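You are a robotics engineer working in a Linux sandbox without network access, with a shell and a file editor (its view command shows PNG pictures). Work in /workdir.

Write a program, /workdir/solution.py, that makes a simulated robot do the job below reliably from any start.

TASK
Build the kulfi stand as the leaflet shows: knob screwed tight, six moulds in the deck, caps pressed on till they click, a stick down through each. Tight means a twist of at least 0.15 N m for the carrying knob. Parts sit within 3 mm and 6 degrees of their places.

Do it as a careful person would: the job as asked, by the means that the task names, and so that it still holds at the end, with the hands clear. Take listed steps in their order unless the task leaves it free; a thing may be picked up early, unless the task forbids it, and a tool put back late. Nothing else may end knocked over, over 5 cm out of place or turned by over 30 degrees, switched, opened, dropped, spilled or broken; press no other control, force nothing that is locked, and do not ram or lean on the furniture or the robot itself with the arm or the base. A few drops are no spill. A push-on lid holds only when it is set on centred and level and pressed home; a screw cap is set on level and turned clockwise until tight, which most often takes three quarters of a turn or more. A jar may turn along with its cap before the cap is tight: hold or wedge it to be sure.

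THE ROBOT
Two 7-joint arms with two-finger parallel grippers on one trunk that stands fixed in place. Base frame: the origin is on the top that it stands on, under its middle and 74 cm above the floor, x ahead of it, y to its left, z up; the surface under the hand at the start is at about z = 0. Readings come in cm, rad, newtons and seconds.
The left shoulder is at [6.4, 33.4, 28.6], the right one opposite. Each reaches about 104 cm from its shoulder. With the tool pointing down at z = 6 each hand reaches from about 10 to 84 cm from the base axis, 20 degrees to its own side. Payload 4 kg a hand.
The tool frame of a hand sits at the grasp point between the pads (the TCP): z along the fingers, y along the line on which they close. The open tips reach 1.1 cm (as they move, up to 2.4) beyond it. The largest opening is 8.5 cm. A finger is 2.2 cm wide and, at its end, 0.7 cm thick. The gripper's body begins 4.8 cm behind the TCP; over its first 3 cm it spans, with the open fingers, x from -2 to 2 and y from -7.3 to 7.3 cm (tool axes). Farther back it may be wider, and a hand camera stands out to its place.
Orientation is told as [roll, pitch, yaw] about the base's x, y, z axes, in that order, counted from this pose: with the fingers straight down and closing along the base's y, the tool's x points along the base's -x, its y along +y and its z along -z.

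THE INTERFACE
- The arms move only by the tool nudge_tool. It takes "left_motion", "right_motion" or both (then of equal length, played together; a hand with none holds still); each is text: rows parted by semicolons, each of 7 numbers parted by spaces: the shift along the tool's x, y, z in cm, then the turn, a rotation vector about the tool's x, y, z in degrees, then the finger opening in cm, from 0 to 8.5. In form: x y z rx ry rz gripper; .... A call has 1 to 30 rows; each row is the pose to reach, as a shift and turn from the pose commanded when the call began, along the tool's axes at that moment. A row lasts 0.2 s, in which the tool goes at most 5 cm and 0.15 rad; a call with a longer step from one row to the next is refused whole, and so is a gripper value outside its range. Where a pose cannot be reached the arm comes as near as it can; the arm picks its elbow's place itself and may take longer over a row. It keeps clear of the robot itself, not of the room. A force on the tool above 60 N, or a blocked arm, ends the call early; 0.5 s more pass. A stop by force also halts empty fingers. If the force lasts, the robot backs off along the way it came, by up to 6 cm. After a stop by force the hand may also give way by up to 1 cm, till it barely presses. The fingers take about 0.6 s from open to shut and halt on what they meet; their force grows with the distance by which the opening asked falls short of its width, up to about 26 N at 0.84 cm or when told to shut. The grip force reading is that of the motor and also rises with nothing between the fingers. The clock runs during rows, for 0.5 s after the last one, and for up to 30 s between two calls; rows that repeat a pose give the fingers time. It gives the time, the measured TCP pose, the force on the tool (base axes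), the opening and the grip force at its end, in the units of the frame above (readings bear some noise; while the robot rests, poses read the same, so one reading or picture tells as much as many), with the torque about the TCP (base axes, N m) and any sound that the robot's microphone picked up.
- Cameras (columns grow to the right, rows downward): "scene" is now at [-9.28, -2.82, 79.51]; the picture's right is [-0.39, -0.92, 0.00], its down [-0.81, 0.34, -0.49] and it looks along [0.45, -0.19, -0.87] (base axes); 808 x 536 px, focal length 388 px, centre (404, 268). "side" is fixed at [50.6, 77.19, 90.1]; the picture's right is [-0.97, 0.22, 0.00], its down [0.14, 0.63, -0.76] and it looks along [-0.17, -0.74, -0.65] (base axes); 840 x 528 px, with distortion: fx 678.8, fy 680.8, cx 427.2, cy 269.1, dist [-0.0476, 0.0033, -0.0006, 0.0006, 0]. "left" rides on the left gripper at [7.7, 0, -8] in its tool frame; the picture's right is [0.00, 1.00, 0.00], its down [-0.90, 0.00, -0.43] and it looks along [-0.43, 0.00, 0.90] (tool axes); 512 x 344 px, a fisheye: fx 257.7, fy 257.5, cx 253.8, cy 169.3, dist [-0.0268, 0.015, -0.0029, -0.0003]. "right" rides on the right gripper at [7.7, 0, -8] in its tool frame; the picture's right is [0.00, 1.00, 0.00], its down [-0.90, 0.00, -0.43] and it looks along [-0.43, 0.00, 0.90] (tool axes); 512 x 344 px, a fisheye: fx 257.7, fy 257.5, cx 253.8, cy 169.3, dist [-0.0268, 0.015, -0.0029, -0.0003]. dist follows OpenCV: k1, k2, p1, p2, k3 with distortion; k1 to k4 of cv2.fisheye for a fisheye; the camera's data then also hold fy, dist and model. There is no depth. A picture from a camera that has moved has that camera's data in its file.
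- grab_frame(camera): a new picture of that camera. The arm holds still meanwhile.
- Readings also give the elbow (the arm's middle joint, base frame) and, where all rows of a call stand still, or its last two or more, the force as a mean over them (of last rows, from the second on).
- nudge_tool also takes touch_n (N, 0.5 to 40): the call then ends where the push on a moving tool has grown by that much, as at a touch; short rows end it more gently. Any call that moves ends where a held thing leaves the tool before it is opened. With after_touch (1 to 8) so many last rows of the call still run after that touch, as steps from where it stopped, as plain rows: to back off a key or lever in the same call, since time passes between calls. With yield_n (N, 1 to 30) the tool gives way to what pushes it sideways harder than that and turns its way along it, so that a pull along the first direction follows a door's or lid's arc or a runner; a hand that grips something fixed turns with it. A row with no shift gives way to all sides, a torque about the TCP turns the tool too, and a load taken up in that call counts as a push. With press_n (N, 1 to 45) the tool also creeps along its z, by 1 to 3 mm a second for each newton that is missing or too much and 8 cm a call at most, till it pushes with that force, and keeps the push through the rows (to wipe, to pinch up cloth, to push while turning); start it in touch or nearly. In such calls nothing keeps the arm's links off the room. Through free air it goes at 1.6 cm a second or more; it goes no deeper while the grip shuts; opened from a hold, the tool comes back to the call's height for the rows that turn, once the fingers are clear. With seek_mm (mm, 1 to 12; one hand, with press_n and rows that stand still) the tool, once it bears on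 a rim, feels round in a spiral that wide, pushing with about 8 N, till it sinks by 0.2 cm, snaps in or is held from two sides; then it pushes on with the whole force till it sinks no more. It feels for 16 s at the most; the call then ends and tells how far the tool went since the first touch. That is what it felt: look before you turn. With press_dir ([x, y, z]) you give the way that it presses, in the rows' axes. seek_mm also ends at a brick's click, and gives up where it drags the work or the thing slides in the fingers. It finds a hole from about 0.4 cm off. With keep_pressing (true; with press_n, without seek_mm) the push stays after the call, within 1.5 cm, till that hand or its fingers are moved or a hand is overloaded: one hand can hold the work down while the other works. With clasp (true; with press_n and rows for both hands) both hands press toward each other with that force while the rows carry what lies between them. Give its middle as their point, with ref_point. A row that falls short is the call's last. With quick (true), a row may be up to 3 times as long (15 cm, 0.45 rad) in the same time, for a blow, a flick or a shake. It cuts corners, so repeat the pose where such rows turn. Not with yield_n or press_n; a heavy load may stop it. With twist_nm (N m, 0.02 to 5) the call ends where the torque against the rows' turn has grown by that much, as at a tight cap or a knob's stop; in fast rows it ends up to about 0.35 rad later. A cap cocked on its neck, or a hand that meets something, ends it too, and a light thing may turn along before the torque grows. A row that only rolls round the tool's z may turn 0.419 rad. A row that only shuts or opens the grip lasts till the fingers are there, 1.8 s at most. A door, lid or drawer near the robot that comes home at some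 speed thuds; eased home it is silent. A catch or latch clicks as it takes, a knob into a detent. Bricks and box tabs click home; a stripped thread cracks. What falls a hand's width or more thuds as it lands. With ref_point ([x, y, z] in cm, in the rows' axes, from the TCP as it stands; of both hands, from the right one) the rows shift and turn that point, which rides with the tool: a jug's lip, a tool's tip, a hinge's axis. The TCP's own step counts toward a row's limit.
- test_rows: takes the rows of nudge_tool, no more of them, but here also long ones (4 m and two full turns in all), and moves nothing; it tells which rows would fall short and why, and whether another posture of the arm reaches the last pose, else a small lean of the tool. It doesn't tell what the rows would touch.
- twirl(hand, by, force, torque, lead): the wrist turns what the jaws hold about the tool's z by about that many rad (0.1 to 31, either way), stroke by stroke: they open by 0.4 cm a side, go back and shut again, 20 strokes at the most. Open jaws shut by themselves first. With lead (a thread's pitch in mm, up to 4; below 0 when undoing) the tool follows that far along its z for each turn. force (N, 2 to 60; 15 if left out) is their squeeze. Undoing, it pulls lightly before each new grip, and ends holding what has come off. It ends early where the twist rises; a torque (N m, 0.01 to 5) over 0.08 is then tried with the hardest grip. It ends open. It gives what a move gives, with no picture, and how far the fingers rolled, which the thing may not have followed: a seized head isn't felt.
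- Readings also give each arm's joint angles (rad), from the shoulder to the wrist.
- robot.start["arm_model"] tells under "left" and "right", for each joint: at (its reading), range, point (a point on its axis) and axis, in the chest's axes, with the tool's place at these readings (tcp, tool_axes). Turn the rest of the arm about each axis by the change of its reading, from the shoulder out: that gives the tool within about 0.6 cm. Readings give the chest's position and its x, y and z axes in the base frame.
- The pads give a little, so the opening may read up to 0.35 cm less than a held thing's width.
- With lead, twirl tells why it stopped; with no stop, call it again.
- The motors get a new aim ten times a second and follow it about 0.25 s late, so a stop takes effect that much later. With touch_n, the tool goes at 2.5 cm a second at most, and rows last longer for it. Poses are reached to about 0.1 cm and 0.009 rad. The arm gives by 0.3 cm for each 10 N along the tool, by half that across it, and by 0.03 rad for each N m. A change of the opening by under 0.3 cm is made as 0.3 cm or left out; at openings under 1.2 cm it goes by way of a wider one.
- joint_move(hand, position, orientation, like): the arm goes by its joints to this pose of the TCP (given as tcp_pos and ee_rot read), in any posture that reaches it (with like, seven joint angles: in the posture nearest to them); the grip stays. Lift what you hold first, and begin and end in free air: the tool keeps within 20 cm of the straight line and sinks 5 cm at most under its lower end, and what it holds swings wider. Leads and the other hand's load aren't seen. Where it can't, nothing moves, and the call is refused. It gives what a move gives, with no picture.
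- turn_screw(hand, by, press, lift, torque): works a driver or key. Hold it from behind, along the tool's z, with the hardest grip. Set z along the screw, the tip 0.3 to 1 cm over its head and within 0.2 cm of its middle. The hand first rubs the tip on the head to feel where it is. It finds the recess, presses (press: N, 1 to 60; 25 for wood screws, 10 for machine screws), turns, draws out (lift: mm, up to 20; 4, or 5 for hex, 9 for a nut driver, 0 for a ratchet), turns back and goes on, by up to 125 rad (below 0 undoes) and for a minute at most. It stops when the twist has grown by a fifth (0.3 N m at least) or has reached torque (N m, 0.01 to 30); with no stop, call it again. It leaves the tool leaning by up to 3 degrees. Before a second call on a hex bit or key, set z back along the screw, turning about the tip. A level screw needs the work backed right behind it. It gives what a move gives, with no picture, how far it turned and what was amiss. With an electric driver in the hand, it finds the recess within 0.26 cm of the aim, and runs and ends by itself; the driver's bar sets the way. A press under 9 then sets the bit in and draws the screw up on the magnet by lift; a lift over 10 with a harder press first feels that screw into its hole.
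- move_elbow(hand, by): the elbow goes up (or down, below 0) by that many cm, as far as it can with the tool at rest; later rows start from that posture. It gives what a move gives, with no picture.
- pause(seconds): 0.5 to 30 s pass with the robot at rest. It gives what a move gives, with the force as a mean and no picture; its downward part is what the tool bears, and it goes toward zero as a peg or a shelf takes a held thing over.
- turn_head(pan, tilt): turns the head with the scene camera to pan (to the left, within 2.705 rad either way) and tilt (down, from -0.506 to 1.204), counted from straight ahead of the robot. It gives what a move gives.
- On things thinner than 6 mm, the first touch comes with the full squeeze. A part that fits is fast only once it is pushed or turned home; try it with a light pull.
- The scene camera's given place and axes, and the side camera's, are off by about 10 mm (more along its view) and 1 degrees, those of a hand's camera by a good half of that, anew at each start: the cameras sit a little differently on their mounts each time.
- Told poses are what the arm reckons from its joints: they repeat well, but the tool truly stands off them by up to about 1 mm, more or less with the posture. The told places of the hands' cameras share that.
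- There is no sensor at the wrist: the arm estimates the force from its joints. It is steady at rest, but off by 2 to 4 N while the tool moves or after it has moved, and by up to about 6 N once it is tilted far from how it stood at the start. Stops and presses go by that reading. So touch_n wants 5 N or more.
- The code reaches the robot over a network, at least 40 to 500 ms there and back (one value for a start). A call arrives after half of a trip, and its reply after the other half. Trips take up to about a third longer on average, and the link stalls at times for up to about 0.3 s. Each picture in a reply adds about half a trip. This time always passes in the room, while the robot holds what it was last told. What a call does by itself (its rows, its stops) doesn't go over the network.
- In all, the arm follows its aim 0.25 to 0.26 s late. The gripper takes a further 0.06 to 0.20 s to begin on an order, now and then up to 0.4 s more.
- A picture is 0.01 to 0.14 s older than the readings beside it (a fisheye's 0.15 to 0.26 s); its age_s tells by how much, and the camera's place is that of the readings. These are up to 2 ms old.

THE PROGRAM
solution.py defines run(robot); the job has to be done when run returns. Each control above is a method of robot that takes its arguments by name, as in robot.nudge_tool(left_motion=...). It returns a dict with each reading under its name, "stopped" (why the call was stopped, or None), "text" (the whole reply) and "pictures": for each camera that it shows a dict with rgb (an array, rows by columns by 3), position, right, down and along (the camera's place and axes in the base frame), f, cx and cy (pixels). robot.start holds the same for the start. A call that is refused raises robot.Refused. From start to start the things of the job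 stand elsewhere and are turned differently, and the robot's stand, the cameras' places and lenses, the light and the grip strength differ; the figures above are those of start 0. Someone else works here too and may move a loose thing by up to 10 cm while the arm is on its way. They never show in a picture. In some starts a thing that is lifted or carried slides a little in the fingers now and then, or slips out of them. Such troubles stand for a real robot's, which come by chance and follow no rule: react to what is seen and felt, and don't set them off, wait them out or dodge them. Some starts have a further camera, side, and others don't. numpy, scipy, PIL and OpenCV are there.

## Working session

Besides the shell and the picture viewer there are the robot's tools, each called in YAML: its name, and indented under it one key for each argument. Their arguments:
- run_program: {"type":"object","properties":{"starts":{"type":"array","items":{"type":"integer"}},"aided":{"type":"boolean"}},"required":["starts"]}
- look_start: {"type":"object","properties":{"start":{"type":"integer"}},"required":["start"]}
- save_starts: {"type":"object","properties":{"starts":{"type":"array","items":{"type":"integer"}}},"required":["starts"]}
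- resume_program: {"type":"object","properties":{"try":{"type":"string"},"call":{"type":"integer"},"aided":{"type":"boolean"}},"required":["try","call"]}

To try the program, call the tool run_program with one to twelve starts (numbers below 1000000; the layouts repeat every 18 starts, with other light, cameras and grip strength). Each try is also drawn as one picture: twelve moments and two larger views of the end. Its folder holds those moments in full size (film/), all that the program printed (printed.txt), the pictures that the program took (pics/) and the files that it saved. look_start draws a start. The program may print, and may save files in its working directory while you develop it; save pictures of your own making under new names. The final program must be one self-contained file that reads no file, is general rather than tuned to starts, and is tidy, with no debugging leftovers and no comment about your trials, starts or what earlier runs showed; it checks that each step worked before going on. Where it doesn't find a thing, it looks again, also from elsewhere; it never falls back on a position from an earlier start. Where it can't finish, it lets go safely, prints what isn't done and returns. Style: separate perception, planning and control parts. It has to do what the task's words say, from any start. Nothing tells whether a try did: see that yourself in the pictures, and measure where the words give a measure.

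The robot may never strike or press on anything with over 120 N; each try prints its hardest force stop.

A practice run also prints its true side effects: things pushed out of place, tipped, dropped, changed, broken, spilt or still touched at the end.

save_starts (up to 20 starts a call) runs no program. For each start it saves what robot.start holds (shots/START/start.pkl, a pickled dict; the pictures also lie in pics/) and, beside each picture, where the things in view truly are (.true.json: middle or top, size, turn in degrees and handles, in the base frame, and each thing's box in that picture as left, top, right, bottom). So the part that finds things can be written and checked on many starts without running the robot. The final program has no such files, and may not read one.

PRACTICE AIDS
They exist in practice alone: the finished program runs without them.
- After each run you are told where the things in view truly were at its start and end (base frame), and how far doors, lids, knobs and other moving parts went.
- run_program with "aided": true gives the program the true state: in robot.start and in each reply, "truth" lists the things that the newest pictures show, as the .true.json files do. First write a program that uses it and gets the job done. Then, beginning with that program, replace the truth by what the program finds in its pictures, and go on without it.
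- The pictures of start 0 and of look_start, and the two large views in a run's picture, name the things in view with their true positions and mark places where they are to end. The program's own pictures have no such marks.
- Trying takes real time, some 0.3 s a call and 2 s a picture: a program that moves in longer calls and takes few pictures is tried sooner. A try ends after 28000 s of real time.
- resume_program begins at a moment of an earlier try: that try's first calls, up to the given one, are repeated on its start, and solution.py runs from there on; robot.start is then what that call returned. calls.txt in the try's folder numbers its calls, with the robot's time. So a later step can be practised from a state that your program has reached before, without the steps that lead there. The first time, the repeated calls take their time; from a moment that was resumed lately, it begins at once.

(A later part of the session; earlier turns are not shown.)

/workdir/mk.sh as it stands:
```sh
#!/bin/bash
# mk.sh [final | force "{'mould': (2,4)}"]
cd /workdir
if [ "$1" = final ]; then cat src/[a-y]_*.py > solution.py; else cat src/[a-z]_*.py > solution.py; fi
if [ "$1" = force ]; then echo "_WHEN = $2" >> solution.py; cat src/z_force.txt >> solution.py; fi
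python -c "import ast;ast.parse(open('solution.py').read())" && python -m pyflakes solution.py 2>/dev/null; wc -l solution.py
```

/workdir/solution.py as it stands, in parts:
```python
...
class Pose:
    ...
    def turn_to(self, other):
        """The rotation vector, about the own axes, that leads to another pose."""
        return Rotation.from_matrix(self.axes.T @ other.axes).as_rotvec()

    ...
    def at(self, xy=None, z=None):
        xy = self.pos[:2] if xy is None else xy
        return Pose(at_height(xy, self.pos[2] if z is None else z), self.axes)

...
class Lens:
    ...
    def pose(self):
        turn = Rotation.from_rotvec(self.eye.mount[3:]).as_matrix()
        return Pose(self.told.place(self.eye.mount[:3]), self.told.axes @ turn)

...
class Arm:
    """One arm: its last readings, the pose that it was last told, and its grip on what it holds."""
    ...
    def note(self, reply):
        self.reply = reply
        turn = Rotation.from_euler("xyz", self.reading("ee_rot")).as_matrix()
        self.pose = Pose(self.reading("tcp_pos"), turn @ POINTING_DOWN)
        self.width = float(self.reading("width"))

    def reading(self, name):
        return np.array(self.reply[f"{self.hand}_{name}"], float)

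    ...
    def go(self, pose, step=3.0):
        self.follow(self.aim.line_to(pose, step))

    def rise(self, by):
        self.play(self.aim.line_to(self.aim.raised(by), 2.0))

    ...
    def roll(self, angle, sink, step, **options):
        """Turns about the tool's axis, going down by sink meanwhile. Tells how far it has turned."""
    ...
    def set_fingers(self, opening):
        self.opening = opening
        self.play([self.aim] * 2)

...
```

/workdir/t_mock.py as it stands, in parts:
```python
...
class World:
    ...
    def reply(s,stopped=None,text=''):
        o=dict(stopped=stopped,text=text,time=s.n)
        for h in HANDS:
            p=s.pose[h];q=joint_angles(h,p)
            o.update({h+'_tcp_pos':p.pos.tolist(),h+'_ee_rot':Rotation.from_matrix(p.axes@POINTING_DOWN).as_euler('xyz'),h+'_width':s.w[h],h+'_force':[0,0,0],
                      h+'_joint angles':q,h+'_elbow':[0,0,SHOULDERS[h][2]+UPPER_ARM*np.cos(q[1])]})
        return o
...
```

run_program:
  starts: [42,43,44,45,46,47,48,49,50,51,52,53]

```text
start 42: the program ran to its end; ended at 894 s after 558 calls; force stops 0; side effects: none; picture: runs/022_start42/film.png
truly, at the start (base frame, cm): kulfi stand base middle [35.6, -6.0, 4.4], turned -88.0 degrees; six-hole deck middle [43.1, 27.2, 1.1], turned -93.0 degrees; kulfi mould middle [11.9, -0.5, 4.3], turned -129.0 degrees; bamboo stick middle [35.9, -27.4, 7.4], turned 98.0 degrees; kulfi mould middle [13.9, 20.3, 4.3], turned -56.0 degrees; bamboo stick middle [36.5, -31.9, 7.4], turned 98.0 degrees; kulfi mould middle [17.2, 13.0, 4.3], turned -72.0 degrees; bamboo stick middle [37.2, -36.3, 7.4], turned 98.0 degrees; kulfi mould middle [20.6, 0.0, 4.3], turned -126.0 degrees; bamboo stick middle [39.8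, -26.8, 7.4], turned 98.0 degrees; kulfi mould middle [36.9, 9.5, 4.3], turned 88.0 degrees; bamboo stick middle [40.5, -31.3, 7.4], turned 98.0 degrees; kulfi mould middle [25.0, 19.6, 4.3], turned -167.0 degrees; bamboo stick middle [41.1, -35.7, 7.4], turned 98.0 degrees; carrying knob middle [44.8, 9.4, 1.4], turned -82.0 degrees; mould cap middle [11.0, -9.4, 1.0], turned 70.0 degrees
truly, at the end (base frame, cm): kulfi stand base middle [35.6, -6.0, 4.4], turned -88.0 degrees; six-hole deck middle [35.7, -6.0, 6.5], turned -137.0 degrees; kulfi mould middle [29.3, -7.6, 4.9], turned -41.0 degrees; bamboo stick middle [40.2, -10.8, 7.8], turned -140.0 degrees; kulfi mould middle [40.2, -10.8, 4.9], turned -75.0 degrees; bamboo stick middle [37.5, 0.3, 7.8], turned 144.0 degrees; kulfi mould middle [31.1, -1.2, 4.9], turned -31.0 degrees; bamboo stick middle [33.8, -12.3, 7.8], turned 140.0 degrees; kulfi mould middle [37.5, 0.3, 4.9], turned -164.0 degrees; bamboo stick middle [42.1, -4.5, 7.8], turned 108.0 degrees; kulfi mould middle [42.1, -4.5, 4.9], turned 113.0 degrees; bamboo stick middle [31.2, -1.3, 7.8], turned -161.0 degrees; kulfi mould middle [33.8, -12.3, 4.9], turned 143.0 degrees; bamboo stick middle [29.3, -7.7, 7.8], turned 150.0 degrees; carrying knob middle [35.6, -6.0, 9.0], turned 110.0 degrees; mould cap middle [37.5, 0.3, 9.4], turned -31.0 degrees
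The kulfi stand is built.

start 43: the program ran to its end; ended at 876 s after 494 calls; force stops 0; side effects: none; picture: runs/022_start43/film.png
truly, at the start (base frame, cm): kulfi stand base middle [40.9, -30.0, 4.4], turned -97.0 degrees; six-hole deck middle [48.4, 1.8, 1.1], turned -90.0 degrees; kulfi mould middle [23.7, 5.4, 4.3], turned 60.0 degrees; bamboo stick middle [41.9, -48.8, 7.4], turned 93.0 degrees; kulfi mould middle [18.3, -10.4, 4.3], turned -156.0 degrees; bamboo stick middle [42.1, -53.3, 7.4], turned 93.0 degrees; kulfi mould middle [28.0, -7.9, 4.3], turned -41.0 degrees; bamboo stick middle [42.3, -57.8, 7.4], turned 93.0 degrees; kulfi mould middle [39.7, -12.6, 4.3], turned 13.0 degrees; bamboo stick middle [45.9, -48.6, 7.4], turned 93.0 degrees; kulfi mould middle [49.1, -13.2, 4.3], turned -49.0 degrees; bamboo stick middle [46.1, -53.1, 7.4], turned 93.0 degrees; kulfi mould middle [25.9, -19.5, 4.3], turned -11.0 degrees; bamboo stick middle [46.3, -57.6, 7.4], turned 93.0 degrees; carrying knob middle [51.8, -44.0, 1.4], turned 125.0 degrees; mould cap middle [27.5, -63.9, 1.0], turned -107.0 degrees
truly, at the end (base frame, cm): kulfi stand base middle [40.9, -30.1, 4.4], turned -97.0 degrees; six-hole deck middle [40.9, -30.0, 6.5], turned -124.0 degrees; kulfi mould middle [40.4, -36.7, 4.9], turned -66.0 degrees; bamboo stick middle [46.9, -27.1, 7.8], turned 125.0 degrees; kulfi mould middle [34.9, -32.9, 4.9], turned -160.0 degrees; bamboo stick middle [40.5, -36.6, 7.8], turned 153.0 degrees; kulfi mould middle [35.4, -26.3, 4.9], turned -85.0 degrees; bamboo stick middle [35.0, -32.8, 7.8], turned 128.0 degrees; kulfi mould middle [46.8, -27.1, 4.9], turned 37.0 degrees; bamboo stick middle [46.3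, -33.6, 7.8], turned 136.0 degrees; kulfi mould middle [46.3, -33.7, 4.9], turned -87.0 degrees; bamboo stick middle [41.4, -23.3, 7.8], turned 134.0 degrees; kulfi mould middle [41.3, -23.4, 4.9], turned -110.0 degrees; bamboo stick middle [35.4, -26.4, 7.8], turned 136.0 degrees; carrying knob middle [40.9, -30.1, 9.0], turned 167.0 degrees; mould cap middle [41.3, -23.4, 9.4], turned -61.0 degrees
The kulfi stand is built.

start 44: the program ran to its end; ended at 832 s after 506 calls; force stops 0; side effects: none; picture: runs/022_start44/film.png
truly, at the start (base frame, cm): kulfi stand base middle [36.8, -29.0, 4.4], turned -91.0 degrees; six-hole deck middle [42.7, 2.4, 1.1], turned -97.0 degrees; kulfi mould middle [18.1, -18.2, 4.3], turned -157.0 degrees; bamboo stick middle [43.3, -49.4, 7.4], turned 95.0 degrees; kulfi mould middle [31.2, -12.6, 4.3], turned 130.0 degrees; bamboo stick middle [43.6, -53.9, 7.4], turned 95.0 degrees; kulfi mould middle [1.2, -12.7, 4.3], turned 7.0 degrees; bamboo stick middle [44.0, -58.4, 7.4], turned 95.0 degrees; kulfi mould middle [14.8, -36.5, 4.3], turned 74.0 degrees; bamboo stick middle [47.3, -49.1, 7.4], turned 95.0 degrees; kulfi mould middle [38.9, -12.3, 4.3], turned 81.0 degrees; bamboo stick middle [47.6, -53.6, 7.4], turned 95.0 degrees; kulfi mould middle [24.4, -0.3, 4.3], turned 86.0 degrees; bamboo stick middle [48.0, -58.0, 7.4], turned 95.0 degrees; carrying knob middle [55.8, -59.3, 1.4], turned 154.0 degrees; mould cap middle [27.5, -46.9, 1.0], turned 0.0 degrees
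truly, at the end (base frame, cm): kulfi stand base middle [36.8, -29.0, 4.4], turned -91.0 degrees; six-hole deck middle [36.9, -29.1, 6.5], turned -135.0 degrees; kulfi mould middle [30.4, -30.7, 4.9], turned -167.0 degrees; bamboo stick middle [43.2, -27.4, 7.8], turned 128.0 degrees; kulfi mould middle [38.6, -22.7, 4.9], turned 16.0 degrees; bamboo stick middle [35.2, -35.5, 7.8], turned 150.0 degrees; kulfi mould middle [41.5, -33.8, 4.9], turned -55.0 degrees; bamboo stick middle [30.4, -30.6, 7.8], turned 123.0 degrees; kulfi mould middle [35.1, -35.4, 4.9], turned 20.0 degrees; bamboo stick middle [41.5, -33.8, 7.8], turned 126.0 degrees; kulfi mould middle [43.2, -27.4, 4.9], turned 53.0 degrees; bamboo stick middle [38.7, -22.7, 7.8], turned 126.0 degrees; kulfi mould middle [32.2, -24.4, 4.9], turned 5.0 degrees; bamboo stick middle [32.2, -24.4, 7.8], turned 143.0 degrees; carrying knob middle [36.8, -29.0, 9.0], turned -65.0 degrees; mould cap middle [43.2, -27.4, 9.4], turned 16.0 degrees
The kulfi stand is built.

start 45: the program ran to its end; ended at 1008 s after 565 calls; force stops 0; side effects: none; picture: runs/022_start45/film.png
truly, at the start (base frame, cm): kulfi stand base middle [39.5, -9.2, 4.4], turned -86.0 degrees; six-hole deck middle [49.5, 23.2, 1.1], turned -89.0 degrees; kulfi mould middle [33.6, 9.8, 4.3], turned -12.0 degrees; bamboo stick middle [34.7, -32.4, 7.4], turned 100.0 degrees; kulfi mould middle [40.8, 6.4, 4.3], turned 6.0 degrees; bamboo stick middle [35.4, -36.8, 7.4], turned 100.0 degrees; kulfi mould middle [29.7, 21.7, 4.3], turned -106.0 degrees; bamboo stick middle [36.2, -41.3, 7.4], turned 100.0 degrees; kulfi mould middle [18.5, -7.0, 4.3], turned -6.0 degrees; bamboo stick middle [38.6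, -31.7, 7.4], turned 100.0 degrees; kulfi mould middle [14.5, 6.0, 4.3], turned 66.0 degrees; bamboo stick middle [39.4, -36.1, 7.4], turned 100.0 degrees; kulfi mould middle [22.5, 10.3, 4.3], turned -11.0 degrees; bamboo stick middle [40.2, -40.6, 7.4], turned 100.0 degrees; carrying knob middle [46.4, -27.8, 1.4], turned 0.0 degrees; mould cap middle [15.2, -44.3, 1.0], turned 49.0 degrees
truly, at the end (base frame, cm): kulfi stand base middle [39.2, -9.2, 4.4], turned -88.0 degrees; six-hole deck middle [39.3, -9.2, 6.5], turned -127.0 degrees; kulfi mould middle [45.3, -6.6, 4.9], turned -16.0 degrees; bamboo stick middle [45.2, -6.7, 7.8], turned 156.0 degrees; kulfi mould middle [44.5, -13.2, 4.9], turned -15.0 degrees; bamboo stick middle [40.0, -2.7, 7.8], turned 150.0 degrees; kulfi mould middle [38.4, -15.9, 4.9], turned -116.0 degrees; bamboo stick middle [33.2, -11.9, 7.8], turned 161.0 degrees; kulfi mould middle [33.9, -5.3, 4.9], turned -71.0 degrees; bamboo stick middle [44.5, -13.3, 7.8], turned 123.0 degrees; kulfi mould middle [33.2, -11.9, 4.9], turned 38.0 degrees; bamboo stick middle [38.5, -15.9, 7.8], turned 166.0 degrees; kulfi mould middle [40.0, -2.7, 4.9], turned 31.0 degrees; bamboo stick middle [33.9, -5.3, 7.8], turned 155.0 degrees; carrying knob middle [39.2, -9.2, 9.0], turned 82.0 degrees; mould cap middle [33.9, -5.3, 9.4], turned 146.0 degrees
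The kulfi stand is built.

start 46: the program ran to its end; ended at 1037 s after 516 calls; force stops 0; side effects: none; picture: runs/022_start46/film.png
truly, at the start (base frame, cm): kulfi stand base middle [39.7, -54.0, 4.4], turned -170.0 degrees; six-hole deck middle [48.4, -17.2, 1.1], turned -97.0 degrees; kulfi mould middle [13.7, -20.9, 4.3], turned 14.0 degrees; bamboo stick middle [42.8, -70.5, 7.4], turned 90.0 degrees; kulfi mould middle [34.9, -33.0, 4.3], turned -53.0 degrees; bamboo stick middle [42.8, -75.0, 7.4], turned 90.0 degrees; kulfi mould middle [28.4, -13.4, 4.3], turned -6.0 degrees; bamboo stick middle [42.8, -79.5, 7.4], turned 90.0 degrees; kulfi mould middle [23.8, -28.7, 4.3], turned 108.0 degrees; bamboo stick middle [46.8, -70.5, 7.4], turned 90.0 degrees; kulfi mould middle [16.8, -7.5, 4.3], turned -136.0 degrees; bamboo stick middle [46.8, -75.0, 7.4], turned 90.0 degrees; kulfi mould middle [23.8, -42.8, 4.3], turned 114.0 degrees; bamboo stick middle [46.8, -79.5, 7.4], turned 90.0 degrees; carrying knob middle [46.9, -35.8, 1.4], turned -15.0 degrees; mould cap middle [26.4, -75.7, 1.0], turned 133.0 degrees
truly, at the end (base frame, cm): kulfi stand base middle [39.7, -54.0, 4.4], turned -170.0 degrees; six-hole deck middle [39.8, -54.0, 6.5], turned -149.0 degrees; kulfi mould middle [43.1, -59.7, 4.9], turned -67.0 degrees; bamboo stick middle [43.1, -48.2, 7.8], turned 115.0 degrees; kulfi mould middle [46.4, -53.9, 4.9], turned -83.0 degrees; bamboo stick middle [43.1, -59.7, 7.8], turned 104.0 degrees; kulfi mould middle [43.0, -48.2, 4.9], turned -138.0 degrees; bamboo stick middle [36.4, -48.4, 7.8], turned 130.0 degrees; kulfi mould middle [33.1, -54.1, 4.9], turned 125.0 degrees; bamboo stick middle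 [46.5, -53.9, 7.8], turned 105.0 degrees; kulfi mould middle [36.4, -48.5, 4.9], turned 134.0 degrees; bamboo stick middle [36.5, -59.8, 7.8], turned 94.0 degrees; kulfi mould middle [36.5, -59.7, 4.9], turned 54.0 degrees; bamboo stick middle [33.1, -54.1, 7.8], turned 102.0 degrees; carrying knob middle [39.7, -54.0, 9.0], turned 88.0 degrees; mould cap middle [43.0, -48.2, 9.4], turned 168.0 degrees
The kulfi stand is built.

start 47: the program ran to its end; ended at 967 s after 598 calls; force stops 0; side effects: none; picture: runs/022_start47/film.png
truly, at the start (base frame, cm): kulfi stand base middle [40.3, -20.8, 4.4], turned -87.0 degrees; six-hole deck middle [51.4, 13.1, 1.1], turned -94.0 degrees; kulfi mould middle [25.1, -24.6, 4.3], turned 179.0 degrees; bamboo stick middle [44.2, -37.1, 7.4], turned 99.0 degrees; kulfi mould middle [29.5, 4.2, 4.3], turned 32.0 degrees; bamboo stick middle [44.9, -41.6, 7.4], turned 99.0 degrees; kulfi mould middle [8.2, 18.5, 4.3], turned -173.0 degrees; bamboo stick middle [45.5, -46.0, 7.4], turned 99.0 degrees; kulfi mould middle [26.1, -34.8, 4.3], turned -122.0 degrees; bamboo stick middle [48.1, -36.5, 7.4], turned 99.0 degrees; kulfi mould middle [40.0, -3.5, 4.3], turned -23.0 degrees; bamboo stick middle [48.8, -40.9, 7.4], turned 99.0 degrees; kulfi mould middle [23.8, -7.0, 4.3], turned -173.0 degrees; bamboo stick middle [49.5, -45.4, 7.4], turned 99.0 degrees; carrying knob middle [13.4, -40.1, 1.4], turned -160.0 degrees; mould cap middle [25.3, -16.1, 1.0], turned 175.0 degrees
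truly, at the end (base frame, cm): kulfi stand base middle [40.4, -20.8, 4.4], turned -87.0 degrees; six-hole deck middle [40.3, -20.8, 6.5], turned -124.0 degrees; kulfi mould middle [34.4, -23.7, 4.9], turned -152.0 degrees; bamboo stick middle [46.2, -17.8, 7.8], turned 126.0 degrees; kulfi mould middle [34.8, -17.1, 4.9], turned -33.0 degrees; bamboo stick middle [39.9, -27.3, 7.8], turned 156.0 degrees; kulfi mould middle [45.7, -24.4, 4.9], turned -178.0 degrees; bamboo stick middle [34.4, -23.8, 7.8], turned 109.0 degrees; kulfi mould middle [39.9, -27.3, 4.9], turned -177.0 degrees; bamboo stick middle [45.8, -24.4, 7.8], turned 138.0 degrees; kulfi mould middle [46.2, -17.8, 4.9], turned -44.0 degrees; bamboo stick middle [40.7, -14.2, 7.8], turned 136.0 degrees; kulfi mould middle [40.7, -14.2, 4.9], turned -107.0 degrees; bamboo stick middle [34.8, -17.1, 7.8], turned 144.0 degrees; carrying knob middle [40.4, -20.8, 9.0], turned -18.0 degrees; mould cap middle [45.7, -24.4, 9.4], turned 99.0 degrees
The kulfi stand is built.

start 48: the program ran to its end; ended at 983 s after 513 calls; force stops 0; side effects: none; picture: runs/022_start48/film.png
truly, at the start (base frame, cm): kulfi stand base middle [37.8, -38.0, 4.4], turned -90.0 degrees; six-hole deck middle [52.5, -7.4, 1.1], turned -88.0 degrees; kulfi mould middle [20.0, -31.7, 4.3], turned -57.0 degrees; bamboo stick middle [45.1, -56.9, 7.4], turned 81.0 degrees; kulfi mould middle [24.5, -19.6, 4.3], turned -152.0 degrees; bamboo stick middle [44.4, -61.3, 7.4], turned 81.0 degrees; kulfi mould middle [31.1, -9.9, 4.3], turned -130.0 degrees; bamboo stick middle [43.7, -65.7, 7.4], turned 81.0 degrees; kulfi mould middle [11.4, -21.5, 4.3], turned 156.0 degrees; bamboo stick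 middle [49.1, -57.5, 7.4], turned 81.0 degrees; kulfi mould middle [37.7, -24.6, 4.3], turned -176.0 degrees; bamboo stick middle [48.3, -61.9, 7.4], turned 81.0 degrees; kulfi mould middle [22.8, -9.2, 4.3], turned 92.0 degrees; bamboo stick middle [47.6, -66.4, 7.4], turned 81.0 degrees; carrying knob middle [36.3, -63.1, 1.4], turned -103.0 degrees; mould cap middle [18.8, -75.0, 1.0], turned -50.0 degrees
truly, at the end (base frame, cm): kulfi stand base middle [37.8, -37.9, 4.4], turned -91.0 degrees; six-hole deck middle [37.8, -37.9, 6.5], turned -126.0 degrees; kulfi mould middle [31.7, -40.5, 4.9], turned -10.0 degrees; bamboo stick middle [43.2, -41.6, 7.8], turned 113.0 degrees; kulfi mould middle [43.2, -41.6, 4.9], turned 160.0 degrees; bamboo stick middle [38.5, -31.3, 7.8], turned 98.0 degrees; kulfi mould middle [38.4, -31.3, 4.9], turned 120.0 degrees; bamboo stick middle [37.3, -44.4, 7.8], turned 101.0 degrees; kulfi mould middle [37.2, -44.5, 4.9], turned 24.0 degrees; bamboo stick middle [43.8, -35.1, 7.8], turned 108.0 degrees; kulfi mould middle [43.8, -35.1, 4.9], turned 167.0 degrees; bamboo stick middle [32.4, -34.1, 7.8], turned 135.0 degrees; kulfi mould middle [32.4, -34.0, 4.9], turned 34.0 degrees; bamboo stick middle [31.7, -40.5, 7.8], turned 107.0 degrees; carrying knob middle [37.8, -37.9, 9.0], turned 152.0 degrees; mould cap middle [37.2, -44.5, 9.4], turned -10.0 degrees
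The kulfi stand is built.

start 49: the program ran to its end; ended at 1008 s after 528 calls; force stops 0; side effects: none; picture: runs/022_start49/film.png
truly, at the start (base frame, cm): kulfi stand base middle [37.8, -38.0, 4.4], turned -90.0 degrees; six-hole deck middle [47.8, -8.3, 1.1], turned -93.0 degrees; kulfi mould middle [19.4, -29.4, 4.3], turned -176.0 degrees; bamboo stick middle [46.8, -58.9, 7.4], turned 94.0 degrees; kulfi mould middle [29.7, -14.7, 4.3], turned -24.0 degrees; bamboo stick middle [47.2, -63.4, 7.4], turned 94.0 degrees; kulfi mould middle [12.4, -8.8, 4.3], turned -84.0 degrees; bamboo stick middle [47.5, -67.9, 7.4], turned 94.0 degrees; kulfi mould middle [22.6, -35.9, 4.3], turned 166.0 degrees; bamboo stick middle [50.8, -58.7, 7.4], turned 94.0 degrees; kulfi mould middle [43.5, -22.6, 4.3], turned 102.0 degrees; bamboo stick middle [51.1, -63.1, 7.4], turned 94.0 degrees; kulfi mould middle [30.7, -24.0, 4.3], turned -11.0 degrees; bamboo stick middle [51.5, -67.6, 7.4], turned 94.0 degrees; carrying knob middle [12.0, -42.4, 1.4], turned -128.0 degrees; mould cap middle [39.9, -62.1, 1.0], turned 71.0 degrees
truly, at the end (base frame, cm): kulfi stand base middle [37.8, -38.0, 4.4], turned -90.0 degrees; six-hole deck middle [37.8, -38.0, 6.5], turned -132.0 degrees; kulfi mould middle [42.7, -42.4, 4.9], turned -148.0 degrees; bamboo stick middle [44.1, -35.9, 7.8], turned 122.0 degrees; kulfi mould middle [32.8, -33.6, 4.9], turned -73.0 degrees; bamboo stick middle [39.2, -31.6, 7.8], turned 101.0 degrees; kulfi mould middle [31.5, -40.1, 4.9], turned -117.0 degrees; bamboo stick middle [32.8, -33.5, 7.8], turned 130.0 degrees; kulfi mould middle [36.4, -44.4, 4.9], turned 138.0 degrees; bamboo stick middle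 [42.7, -42.4, 7.8], turned 121.0 degrees; kulfi mould middle [44.0, -36.0, 4.9], turned 82.0 degrees; bamboo stick middle [36.5, -44.5, 7.8], turned 114.0 degrees; kulfi mould middle [39.1, -31.6, 4.9], turned -84.0 degrees; bamboo stick middle [31.5, -40.1, 7.8], turned 144.0 degrees; carrying knob middle [37.8, -38.0, 9.0], turned 57.0 degrees; mould cap middle [32.8, -33.6, 9.4], turned -76.0 degrees
Setback: the mould has slipped out of the fingers.
The kulfi stand is built.

start 50: the program ran to its end; ended at 892 s after 560 calls; force stops 0; side effects: none; picture: runs/022_start50/film.png
truly, at the start (base frame, cm): kulfi stand base middle [41.0, -25.0, 4.4], turned -82.0 degrees; six-hole deck middle [43.0, 0.1, 1.1], turned -62.0 degrees; kulfi mould middle [17.5, -13.6, 4.3], turned -32.0 degrees; bamboo stick middle [38.3, -40.5, 7.4], turned 76.0 degrees; kulfi mould middle [13.6, -24.4, 4.3], turned 48.0 degrees; bamboo stick middle [37.2, -44.8, 7.4], turned 76.0 degrees; kulfi mould middle [26.2, -34.1, 4.3], turned -71.0 degrees; bamboo stick middle [36.1, -49.2, 7.4], turned 76.0 degrees; kulfi mould middle [24.0, 0.9, 4.3], turned -113.0 degrees; bamboo stick middle [42.2, -41.4, 7.4], turned 76.0 degrees; kulfi mould middle [21.3, -25.9, 4.3], turned -175.0 degrees; bamboo stick middle [41.1, -45.8, 7.4], turned 76.0 degrees; kulfi mould middle [15.4, 7.6, 4.3], turned 135.0 degrees; bamboo stick middle [40.0, -50.2, 7.4], turned 76.0 degrees; carrying knob middle [49.4, -47.6, 1.4], turned -13.0 degrees; mould cap middle [16.1, -38.1, 1.0], turned -115.0 degrees
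truly, at the end (base frame, cm): kulfi stand base middle [41.0, -25.1, 4.4], turned -81.0 degrees; six-hole deck middle [41.1, -25.1, 6.5], turned -96.0 degrees; kulfi mould middle [34.4, -24.4, 4.9], turned -63.0 degrees; bamboo stick middle [44.8, -19.7, 7.8], turned 131.0 degrees; kulfi mould middle [43.6, -31.0, 4.9], turned -32.0 degrees; bamboo stick middle [43.6, -31.0, 7.8], turned 112.0 degrees; kulfi mould middle [38.3, -19.0, 4.9], turned -103.0 degrees; bamboo stick middle [38.4, -19.0, 7.8], turned 111.0 degrees; kulfi mould middle [47.6, -25.7, 4.9], turned -164.0 degrees; bamboo stick middle [47.6, -25.7, 7.8], turned 99.0 degrees; kulfi mould middle [37.1, -30.4, 4.9], turned -114.0 degrees; bamboo stick middle [37.1, -30.4, 7.8], turned 123.0 degrees; kulfi mould middle [44.8, -19.7, 4.9], turned 146.0 degrees; bamboo stick middle [34.4, -24.3, 7.8], turned 122.0 degrees; carrying knob middle [41.0, -25.1, 9.0], turned 128.0 degrees; mould cap middle [34.4, -24.4, 9.4], turned -2.0 degrees
The kulfi stand is built.

start 51: the program ran to its end; ended at 921 s after 547 calls; force stops 0; side effects: none; picture: runs/022_start51/film.png
truly, at the start (base frame, cm): kulfi stand base middle [37.8, -18.0, 4.4], turned -90.0 degrees; six-hole deck middle [46.8, 11.5, 1.1], turned -90.0 degrees; kulfi mould middle [21.3, -14.2, 4.3], turned -147.0 degrees; bamboo stick middle [40.9, -40.5, 7.4], turned 80.0 degrees; kulfi mould middle [20.0, -3.5, 4.3], turned -162.0 degrees; bamboo stick middle [40.1, -44.9, 7.4], turned 80.0 degrees; kulfi mould middle [9.6, 7.2, 4.3], turned -125.0 degrees; bamboo stick middle [39.3, -49.3, 7.4], turned 80.0 degrees; kulfi mould middle [30.6, 5.3, 4.3], turned -152.0 degrees; bamboo stick middle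 [44.8, -41.2, 7.4], turned 80.0 degrees; kulfi mould middle [32.7, 18.0, 4.3], turned -54.0 degrees; bamboo stick middle [44.0, -45.6, 7.4], turned 80.0 degrees; kulfi mould middle [11.6, 16.5, 4.3], turned -19.0 degrees; bamboo stick middle [43.3, -50.0, 7.4], turned 80.0 degrees; carrying knob middle [55.3, -46.3, 1.4], turned 162.0 degrees; mould cap middle [16.5, -34.8, 1.0], turned -80.0 degrees
truly, at the end (base frame, cm): kulfi stand base middle [37.8, -18.1, 4.4], turned -90.0 degrees; six-hole deck middle [37.7, -18.1, 6.5], turned -112.0 degrees; kulfi mould middle [43.8, -20.5, 4.9], turned 171.0 degrees; bamboo stick middle [43.9, -20.5, 7.8], turned 111.0 degrees; kulfi mould middle [36.7, -11.6, 4.9], turned -101.0 degrees; bamboo stick middle [38.6, -24.6, 7.8], turned 116.0 degrees; kulfi mould middle [32.5, -22.3, 4.9], turned -142.0 degrees; bamboo stick middle [36.7, -11.6, 7.8], turned 107.0 degrees; kulfi mould middle [42.8, -14.0, 4.9], turned -136.0 degrees; bamboo stick middle [42.8, -13.9, 7.8], turned 111.0 degrees; kulfi mould middle [31.6, -15.5, 4.9], turned -111.0 degrees; bamboo stick middle [32.6, -22.3, 7.8], turned 144.0 degrees; kulfi mould middle [38.6, -24.6, 4.9], turned -144.0 degrees; bamboo stick middle [31.6, -15.5, 7.8], turned 153.0 degrees; carrying knob middle [37.8, -18.1, 9.1], turned -168.0 degrees; mould cap middle [31.6, -15.5, 9.4], turned -12.0 degrees
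The kulfi stand is built.

start 52: the program ran to its end; ended at 921 s after 534 calls; force stops 0; side effects: none; picture: runs/022_start52/film.png
truly, at the start (base frame, cm): kulfi stand base middle [41.2, -14.3, 4.4], turned 95.0 degrees; six-hole deck middle [48.5, 12.2, 1.1], turned -92.0 degrees; kulfi mould middle [31.5, 4.5, 4.3], turned -117.0 degrees; bamboo stick middle [42.6, -35.9, 7.4], turned 100.0 degrees; kulfi mould middle [19.2, -10.8, 4.3], turned -15.0 degrees; bamboo stick middle [43.4, -40.3, 7.4], turned 100.0 degrees; kulfi mould middle [13.7, 3.1, 4.3], turned -69.0 degrees; bamboo stick middle [44.1, -44.8, 7.4], turned 100.0 degrees; kulfi mould middle [13.5, -20.8, 4.3], turned -144.0 degrees; bamboo stick middle [46.6, -35.2, 7.4], turned 100.0 degrees; kulfi mould middle [23.9, 0.7, 4.3], turned -93.0 degrees; bamboo stick middle [47.3, -39.7, 7.4], turned 100.0 degrees; kulfi mould middle [27.7, 18.6, 4.3], turned 167.0 degrees; bamboo stick middle [48.1, -44.1, 7.4], turned 100.0 degrees; carrying knob middle [21.2, -27.1, 1.4], turned 75.0 degrees; mould cap middle [31.7, -30.3, 1.0], turned 144.0 degrees
truly, at the end (base frame, cm): kulfi stand base middle [41.2, -14.3, 4.4], turned 95.0 degrees; six-hole deck middle [41.2, -14.2, 6.5], turned -115.0 degrees; kulfi mould middle [46.6, -10.3, 4.9], turned -144.0 degrees; bamboo stick middle [46.6, -10.4, 7.8], turned 134.0 degrees; kulfi mould middle [35.2, -11.5, 4.9], turned -72.0 degrees; bamboo stick middle [40.7, -7.6, 7.8], turned 159.0 degrees; kulfi mould middle [35.7, -18.0, 4.9], turned -87.0 degrees; bamboo stick middle [35.2, -11.5, 7.8], turned 160.0 degrees; kulfi mould middle [47.2, -16.9, 4.9], turned 166.0 degrees; bamboo stick middle [47.2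, -16.9, 7.8], turned 135.0 degrees; kulfi mould middle [40.6, -7.6, 4.9], turned 150.0 degrees; bamboo stick middle [41.7, -20.7, 7.8], turned 113.0 degrees; kulfi mould middle [41.7, -20.8, 4.9], turned 56.0 degrees; bamboo stick middle [35.8, -18.0, 7.8], turned 153.0 degrees; carrying knob middle [41.2, -14.3, 9.0], turned -75.0 degrees; mould cap middle [46.6, -10.3, 9.4], turned 144.0 degrees
The kulfi stand is built.

start 53: the program ran to its end; ended at 936 s after 554 calls; force stops 0; side effects: none; picture: runs/022_start53/film.png
truly, at the start (base frame, cm): kulfi stand base middle [41.5, 0.1, 4.4], turned 12.0 degrees; six-hole deck middle [50.3, 32.6, 1.1], turned -95.0 degrees; kulfi mould middle [28.9, 16.9, 4.3], turned -150.0 degrees; bamboo stick middle [42.5, -16.2, 7.4], turned 87.0 degrees; kulfi mould middle [29.3, 24.8, 4.3], turned 100.0 degrees; bamboo stick middle [42.3, -20.7, 7.4], turned 87.0 degrees; kulfi mould middle [16.9, 39.2, 4.3], turned -12.0 degrees; bamboo stick middle [42.1, -25.2, 7.4], turned 87.0 degrees; kulfi mould middle [9.0, 12.6, 4.3], turned -128.0 degrees; bamboo stick middle [46.5, -16.4, 7.4], turned 87.0 degrees; kulfi mould middle [8.6, 23.4, 4.3], turned 49.0 degrees; bamboo stick middle [46.3, -20.9, 7.4], turned 87.0 degrees; kulfi mould middle [22.9, 0.4, 4.3], turned 44.0 degrees; bamboo stick middle [46.1, -25.4, 7.4], turned 87.0 degrees; carrying knob middle [28.3, -23.5, 1.4], turned -95.0 degrees; mould cap middle [11.2, -4.7, 1.0], turned 163.0 degrees
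truly, at the end (base frame, cm): kulfi stand base middle [41.5, 0.1, 4.4], turned 12.0 degrees; six-hole deck middle [41.6, 0.1, 6.5], turned -137.0 degrees; kulfi mould middle [43.5, 6.4, 4.9], turned 177.0 degrees; bamboo stick middle [46.0, -4.7, 7.8], turned 77.0 degrees; kulfi mould middle [37.0, 4.9, 4.9], turned 105.0 degrees; bamboo stick middle [39.6, -6.2, 7.8], turned 61.0 degrees; kulfi mould middle [46.0, -4.8, 4.9], turned -50.0 degrees; bamboo stick middle [37.1, 5.0, 7.8], turned 125.0 degrees; kulfi mould middle [35.1, -1.4, 4.9], turned -6.0 degrees; bamboo stick middle [48.0, 1.6, 7.8], turned 104.0 degrees; kulfi mould middle [39.5, -6.1, 4.9], turned 37.0 degrees; bamboo stick middle [43.5, 6.5, 7.8], turned 127.0 degrees; kulfi mould middle [47.9, 1.6, 4.9], turned 92.0 degrees; bamboo stick middle [35.1, -1.3, 7.8], turned 115.0 degrees; carrying knob middle [41.5, 0.1, 9.0], turned 32.0 degrees; mould cap middle [43.5, 6.4, 9.4], turned -148.0 degrees
The kulfi stand is built.
```

```bash
cd /workdir; for d in runs/022_*; do echo "$(basename $d) clicks $(grep 'press' $d/log.txt | grep -c 'heard.*\(snap\|click\)') presses $(grep -c press_n $d/log.txt) thuds $(grep -c thud $d/log.txt) blocked $(grep -c 'blocked' $d/log.txt) maxF $(grep -v press_n $d/log.txt | grep -o 'F \[[^]]*\]' | tr -d 'F[],' | awk '{f=sqrt($1*$1+$2*$2+$3*$3); if(f>m)m=f} END{printf "%.0f",m}') last Mz: $(grep 'twist_nm' $d/log.txt | tail -3 | grep -o 'Mz [-0-9.]*\|STOP' | tr '\n' ' ') strokes $(grep -c twist_nm $d/log.txt) z $(grep 'twist_nm' $d/log.txt | sed -n '1p;$p' | grep -o ', [0-9.]*\] F' | tr -d ',]F\n')"; done
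```

```text
022_start42 clicks 6 presses 6 thuds 0 blocked 0 maxF 11 last Mz: Mz 0.01 Mz -0.08 STOP Mz -0.26 STOP  strokes 10 z  11.41  10.78 
022_start43 clicks 6 presses 6 thuds 0 blocked 0 maxF 10 last Mz: Mz 0.29 Mz 0.12 STOP Mz 0.26 STOP  strokes 10 z  11.36  10.61 
022_start44 clicks 6 presses 6 thuds 0 blocked 0 maxF 9 last Mz: Mz -0.05 Mz -0.24 STOP Mz 0.04 STOP  strokes 10 z  11.32  10.43 
022_start45 clicks 6 presses 6 thuds 0 blocked 0 maxF 11 last Mz: Mz -0.11 Mz -0.08 STOP Mz -0.44 STOP  strokes 10 z  11.31  10.64 
022_start46 clicks 6 presses 6 thuds 0 blocked 0 maxF 12 last Mz: Mz -0.03 Mz -0.21 STOP Mz -0.14 STOP  strokes 10 z  11.37  10.77 
022_start47 clicks 6 presses 6 thuds 0 blocked 0 maxF 9 last Mz: Mz -0.01 Mz 0.09 STOP Mz -0.38 STOP  strokes 11 z  11.31  10.59 
022_start48 clicks 6 presses 6 thuds 0 blocked 0 maxF 10 last Mz: Mz 0.09 Mz -0.24 STOP Mz -0.28 STOP  strokes 10 z  11.35  10.64 
022_start49 clicks 6 presses 6 thuds 0 blocked 0 maxF 8 last Mz: Mz 0.01 Mz -0.26 STOP Mz -0.13 STOP  strokes 10 z  11.36  10.64 
022_start50 clicks 6 presses 6 thuds 0 blocked 0 maxF 10 last Mz: Mz -0.17 Mz -0.36 STOP Mz -0.34 STOP  strokes 10 z  11.35  10.57 
022_start51 clicks 6 presses 6 thuds 0 blocked 0 maxF 14 last Mz: Mz 0.00 Mz -0.04 STOP Mz -0.14 STOP  strokes 10 z  11.36  10.9 
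022_start52 clicks 6 presses 6 thuds 0 blocked 0 maxF 12 last Mz: Mz 0.00 Mz -0.23 STOP Mz -0.28 STOP  strokes 11 z  11.69  10.87 
022_start53 clicks 6 presses 6 thuds 0 blocked 0 maxF 11 last Mz: Mz 0.07 Mz 0.08 STOP Mz -0.35 STOP  strokes 10 z  11.3  10.56 
```

View /workdir/runs/022_start51/film.png

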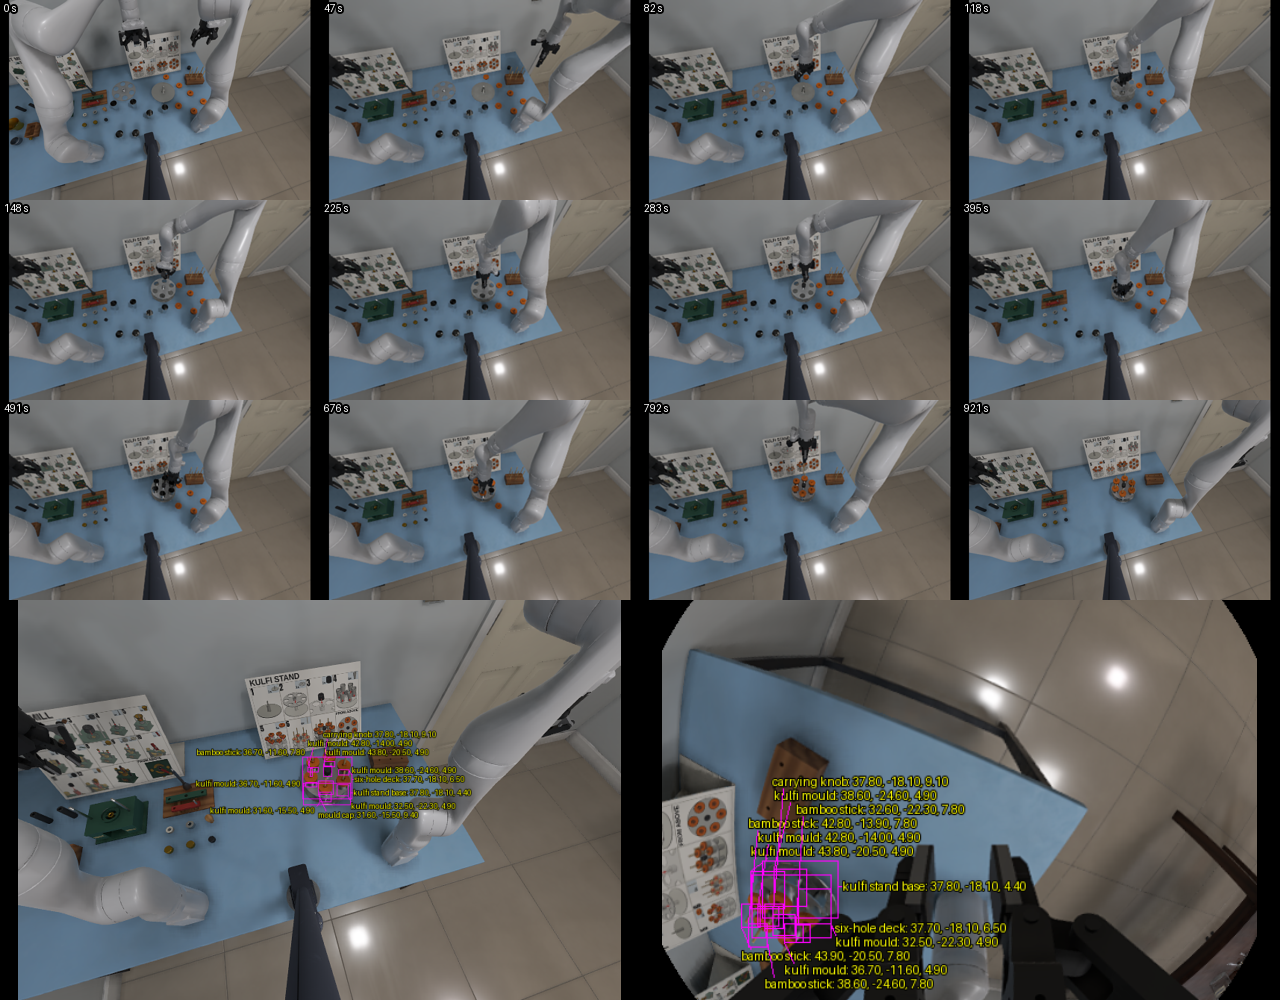

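```bash
cd /workdir; grep "fit_knob" runs/022_start51/log.txt | grep "screw\|insert>lower\|let_go" | sed 's/work>fit_knob>//; s/>order//; s/\.0,/,/g' | grep -v "screw>go" | cut -c1-230 | tail -42; for d in runs/022_*; do grep "twist_nm.*STOP" $d/log.txt | grep -o "q7 [-0-9.]*\|row [0-9]*" | tr '\n' ' '; echo; done
```

```text
85 153s insert>lower>slide r [37.85, -17.99, 11.44] F [-0, -0, 2.0] Mz -0.10 w 3.0 q3 -0.7 q7 1.7 e66 {'touch_n': 6.0} STOP stopped in row 6 (right hand): the force on the tool changed by as much as was asked; the commanded  
86 162s screw>roll r [37.8, -17.94, 11.36] F [-2, 4, -2.0] Mz 0.03 w 3.0 q3 0.5 q7 -1.9 e67 {'twist_nm': 0.3}  
87 163s screw>release>set_fingers r [37.87, -18.07, 11.36] F [-0, 1, -0.0] Mz -0.09 w 4.75 q3 0.5 q7 -1.9 e67   
88 168s screw>roll r [37.86, -18.02, 11.31] F [-1, -0, 0.0] Mz -0.12 w 4.75 q3 -0.7 q7 1.7 e66   
90 171s screw>seize>set_fingers r [37.86, -18.04, 11.3] F [-1, -0, 1.0] Mz -0.02 w 2.88 q3 -0.7 q7 1.7 e66   
91 176s screw>roll r [37.81, -17.96, 11.2] F [-4, 1, 0.0] Mz -0.17 w 2.88 q3 0.5 q7 -1.9 e67 {'twist_nm': 0.3}  
92 177s screw>release>set_fingers r [37.88, -18.03, 11.25] F [-1, 0, 0.0] Mz -0.06 w 4.8 q3 0.5 q7 -1.9 e67   
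93 182s screw>roll r [37.86, -17.99, 11.29] F [0, 0, -0.0] Mz -0.05 w 4.8 q3 -0.7 q7 1.7 e66   
95 185s screw>seize>set_fingers r [37.81, -18.03, 11.31] F [-1, -2, 0.0] Mz -0.18 w 3.0 q3 -0.7 q7 1.7 e66   
96 187s screw>roll r [37.81, -18.03, 11.3] F [-1, -0, 1.0] Mz -0.05 w 3.0 q3 -0.5 q7 1.3 e66 {'twist_nm': 0.3} STOP stopped in row 4 (right hand): the torque grew by the amount asked; the commanded pose is now the me 
97 188s screw>release>set_fingers r [37.81, -18.03, 11.29] F [-1, 0, 1.0] Mz -0.04 w 4.75 q3 -0.5 q7 1.3 e66   
98 190s screw>roll r [37.86, -18.08, 11.25] F [-1, -0, -0.0] Mz 0.17 w 4.75 q3 -0.7 q7 1.7 e66   
100 192s screw>seize>set_fingers r [37.83, -18.05, 11.3] F [-1, -0, -0.0] Mz 0.02 w 3.0 q3 -0.7 q7 1.7 e66   
101 197s screw>roll r [37.78, -18.01, 11.22] F [-0, -1, 1.0] Mz 0.18 w 3.0 q3 0.5 q7 -1.9 e67 {'twist_nm': 0.3}  
102 198s screw>release>set_fingers r [37.78, -18, 11.22] F [-0, -0, 1.0] Mz 0.17 w 4.75 q3 0.5 q7 -1.9 e67   
103 204s screw>roll r [37.83, -18.02, 11.22] F [-0, -0, 0.0] Mz -0.02 w 4.8 q3 -0.7 q7 1.7 e66   
105 206s screw>seize>set_fingers r [37.83, -18.04, 11.2] F [-0, -0, 0.0] Mz -0.03 w 2.92 q3 -0.7 q7 1.7 e65   
106 211s screw>roll r [37.8, -18.03, 11.12] F [-1, -2, 0.0] Mz 0.08 w 2.92 q3 0.5 q7 -1.9 e67 {'twist_nm': 0.3}  
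107 213s screw>release>set_fingers r [37.8, -18.03, 11.12] F [-1, -1, 0.0] Mz 0.05 w 4.85 q3 0.5 q7 -1.9 e67   
108 218s screw>roll r [37.85, -18.11, 11.11] F [-2, -0, -1.0] Mz 0.02 w 4.85 q3 -0.7 q7 1.7 e66   
110 220s screw>seize>set_fingers r [37.86, -18.03, 11.12] F [-1, -0, -1.0] Mz 0.05 w 2.95 q3 -0.7 q7 1.7 e65   
111 225s screw>roll r [37.79, -18, 11.01] F [-1, -1, 0.0] Mz 0.03 w 2.95 q3 0.5 q7 -1.9 e67 {'twist_nm': 0.3}  
112 227s screw>release>set_fingers r [37.81, -18.01, 11.01] F [-1, 0, -0.0] Mz -0.03 w 4.88 q3 0.5 q7 -1.9 e67   
113 232s screw>roll r [37.86, -18.05, 11.05] F [-0, -0, -1.0] Mz -0.02 w 4.88 q3 -0.7 q7 1.7 e65   
115 234s screw>seize>set_fingers r [37.87, -18.05, 11.03] F [-1, -1, -1.0] Mz -0.07 w 2.95 q3 -0.7 q7 1.7 e65   
116 241s screw>roll r [37.82, -17.98, 10.93] F [-3, -1, 1.0] Mz -0.06 w 2.95 q3 0.5 q7 -1.8 e67 {'twist_nm': 0.3}  
117 242s screw>release>set_fingers r [37.84, -17.98, 10.93] F [-1, -1, 1.0] Mz -0.12 w 4.85 q3 0.5 q7 -1.8 e66   
118 247s screw>roll r [37.86, -17.95, 10.95] F [-2, 0, -1.0] Mz -0.15 w 4.85 q3 -0.7 q7 1.7 e65   
120 249s screw>seize>set_fingers r [37.82, -18.06, 10.96] F [-1, 1, -1.0] Mz 0.10 w 2.92 q3 -0.7 q7 1.7 e65   
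121 254s screw>roll r [37.81, -18.05, 10.87] F [-3, -1, 0.0] Mz 0.00 w 2.92 q3 0.5 q7 -1.9 e67 {'twist_nm': 0.3}  
122 256s screw>release>set_fingers r [37.85, -18.09, 10.84] F [-0, -1, 0.0] Mz -0.09 w 4.8 q3 0.5 q7 -1.9 e67   
123 261s screw>roll r [37.84, -18.06, 10.89] F [-1, 1, 0.0] Mz -0.10 w 4.8 q3 -0.7 q7 1.7 e65   
125 263s screw>seize>set_fingers r [37.84, -18.06, 10.9] F [-1, 1, 0.0] Mz -0.09 w 3.0 q3 -0.7 q7 1.7 e65   
126 268s screw>roll r [37.85, -18.08, 10.85] F [-1, -1, -0.0] Mz -0.04 w 3.0 q3 -0.1 q7 -0.1 e67 {'twist_nm': 0.3} STOP stopped in row 16 (right hand): the torque grew by the amount asked; the commanded pose is now the m 
127 270s screw>release>set_fingers r [37.85, -18.08, 10.85] F [-2, -0, -0.0] Mz -0.02 w 4.8 q3 -0.1 q7 -0.1 e67   
128 273s screw>roll r [37.83, -18.1, 10.9] F [-0, -0, -1.0] Mz -0.13 w 4.8 q3 -0.7 q7 1.7 e65   
130 275s screw>seize>set_fingers r [37.85, -18.06, 10.9] F [-2, -2, 0.0] Mz -0.24 w 2.95 q3 -0.7 q7 1.7 e65   
131 276s screw>roll r [37.85, -18.06, 10.9] F [-1, -2, 1.0] Mz -0.14 w 2.95 q3 -0.7 q7 1.6 e65 {'twist_nm': 0.3} STOP stopped in row 3 (right hand): the torque grew by the amount asked; the commanded pose is now the me 
132 278s let_go>release>set_fingers r [37.85, -18.06, 10.9] F [-0, -1, 0.0] Mz -0.14 w 4.85 q3 -0.7 q7 1.6 e65   
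133 279s let_go>rise r [37.8, -18.04, 16.93] F [-1, -0, -1.0] Mz 0.17 w 4.85 q3 -0.8 q7 1.7 e68   
q7 0.5 row 20 q7 -1.7 row 3 
q7 -0.7 row 22 q7 1.5 row 3 
q7 -0.5 row 20 q7 1.7 row 2 
q7 -0.6 row 22 q7 1.7 row 2 
q7 -0.5 row 22 q7 1.9 row 2 
q7 1.4 row 3 q7 -0.3 row 17 q7 1.6 row 2 
q7 -1.0 row 23 q7 1.5 row 3 
q7 -0.5 row 20 q7 1.6 row 3 
q7 -0.6 row 21 q7 1.7 row 2 
q7 1.3 row 4 q7 -0.1 row 16 q7 1.6 row 3 
q7 -0.7 row 21 q7 1.6 row 3 
q7 0.3 row 19 q7 -1.8 row 3 
```

```bash
cd /workdir; ./mk.sh final >/dev/null; cat >> solution.py <<'E'

def run(robot):
    arm = Arm(robot, "right"); arm.opening = 0.0
    def mz():
        arm.note(robot.pause(seconds=0.5)); return arm.reading("moment")[2]
    def heard(): return [l for l in arm.reply["text"].split("\n") if "heard" in l]
    total = 0
    start = arm.aim
    print("rest", mz())
    for k in range(40):
        a0 = arm.pose
        a = arm.roll(0.3, 0.006, 0.1, twist_nm=0.5); s = arm.reply["stopped"]; h = heard()
        total += a0.turn_to(arm.pose)[2]
        print("%.2f %.2f %s w%.2f %s" % (total, mz(), "STOP" if s else "", arm.width, h or ""), end=" | ")
        if start.turn_to(arm.pose)[2] > 2.6 or s:
            arm.set_fingers(4.8); print("open %.2f" % mz()); arm.go(start.at(z=arm.pose.pos[2])); arm.set_fingers(0.0)
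            if s and total > 4.6: break
    print("\nsmall steps without a stop")
    for k in range(8):
        a0 = arm.pose
        arm.roll(0.04, 0.0, 0.04); h = heard()
        total += a0.turn_to(arm.pose)[2]
        print("%.2f %.2f w%.2f %s" % (total, mz(), arm.width, h or ""), end=" | ")
    arm.set_fingers(4.8); print("open %.2f" % mz()); arm.rise(6.0)
E
```

```text
(no output)
```

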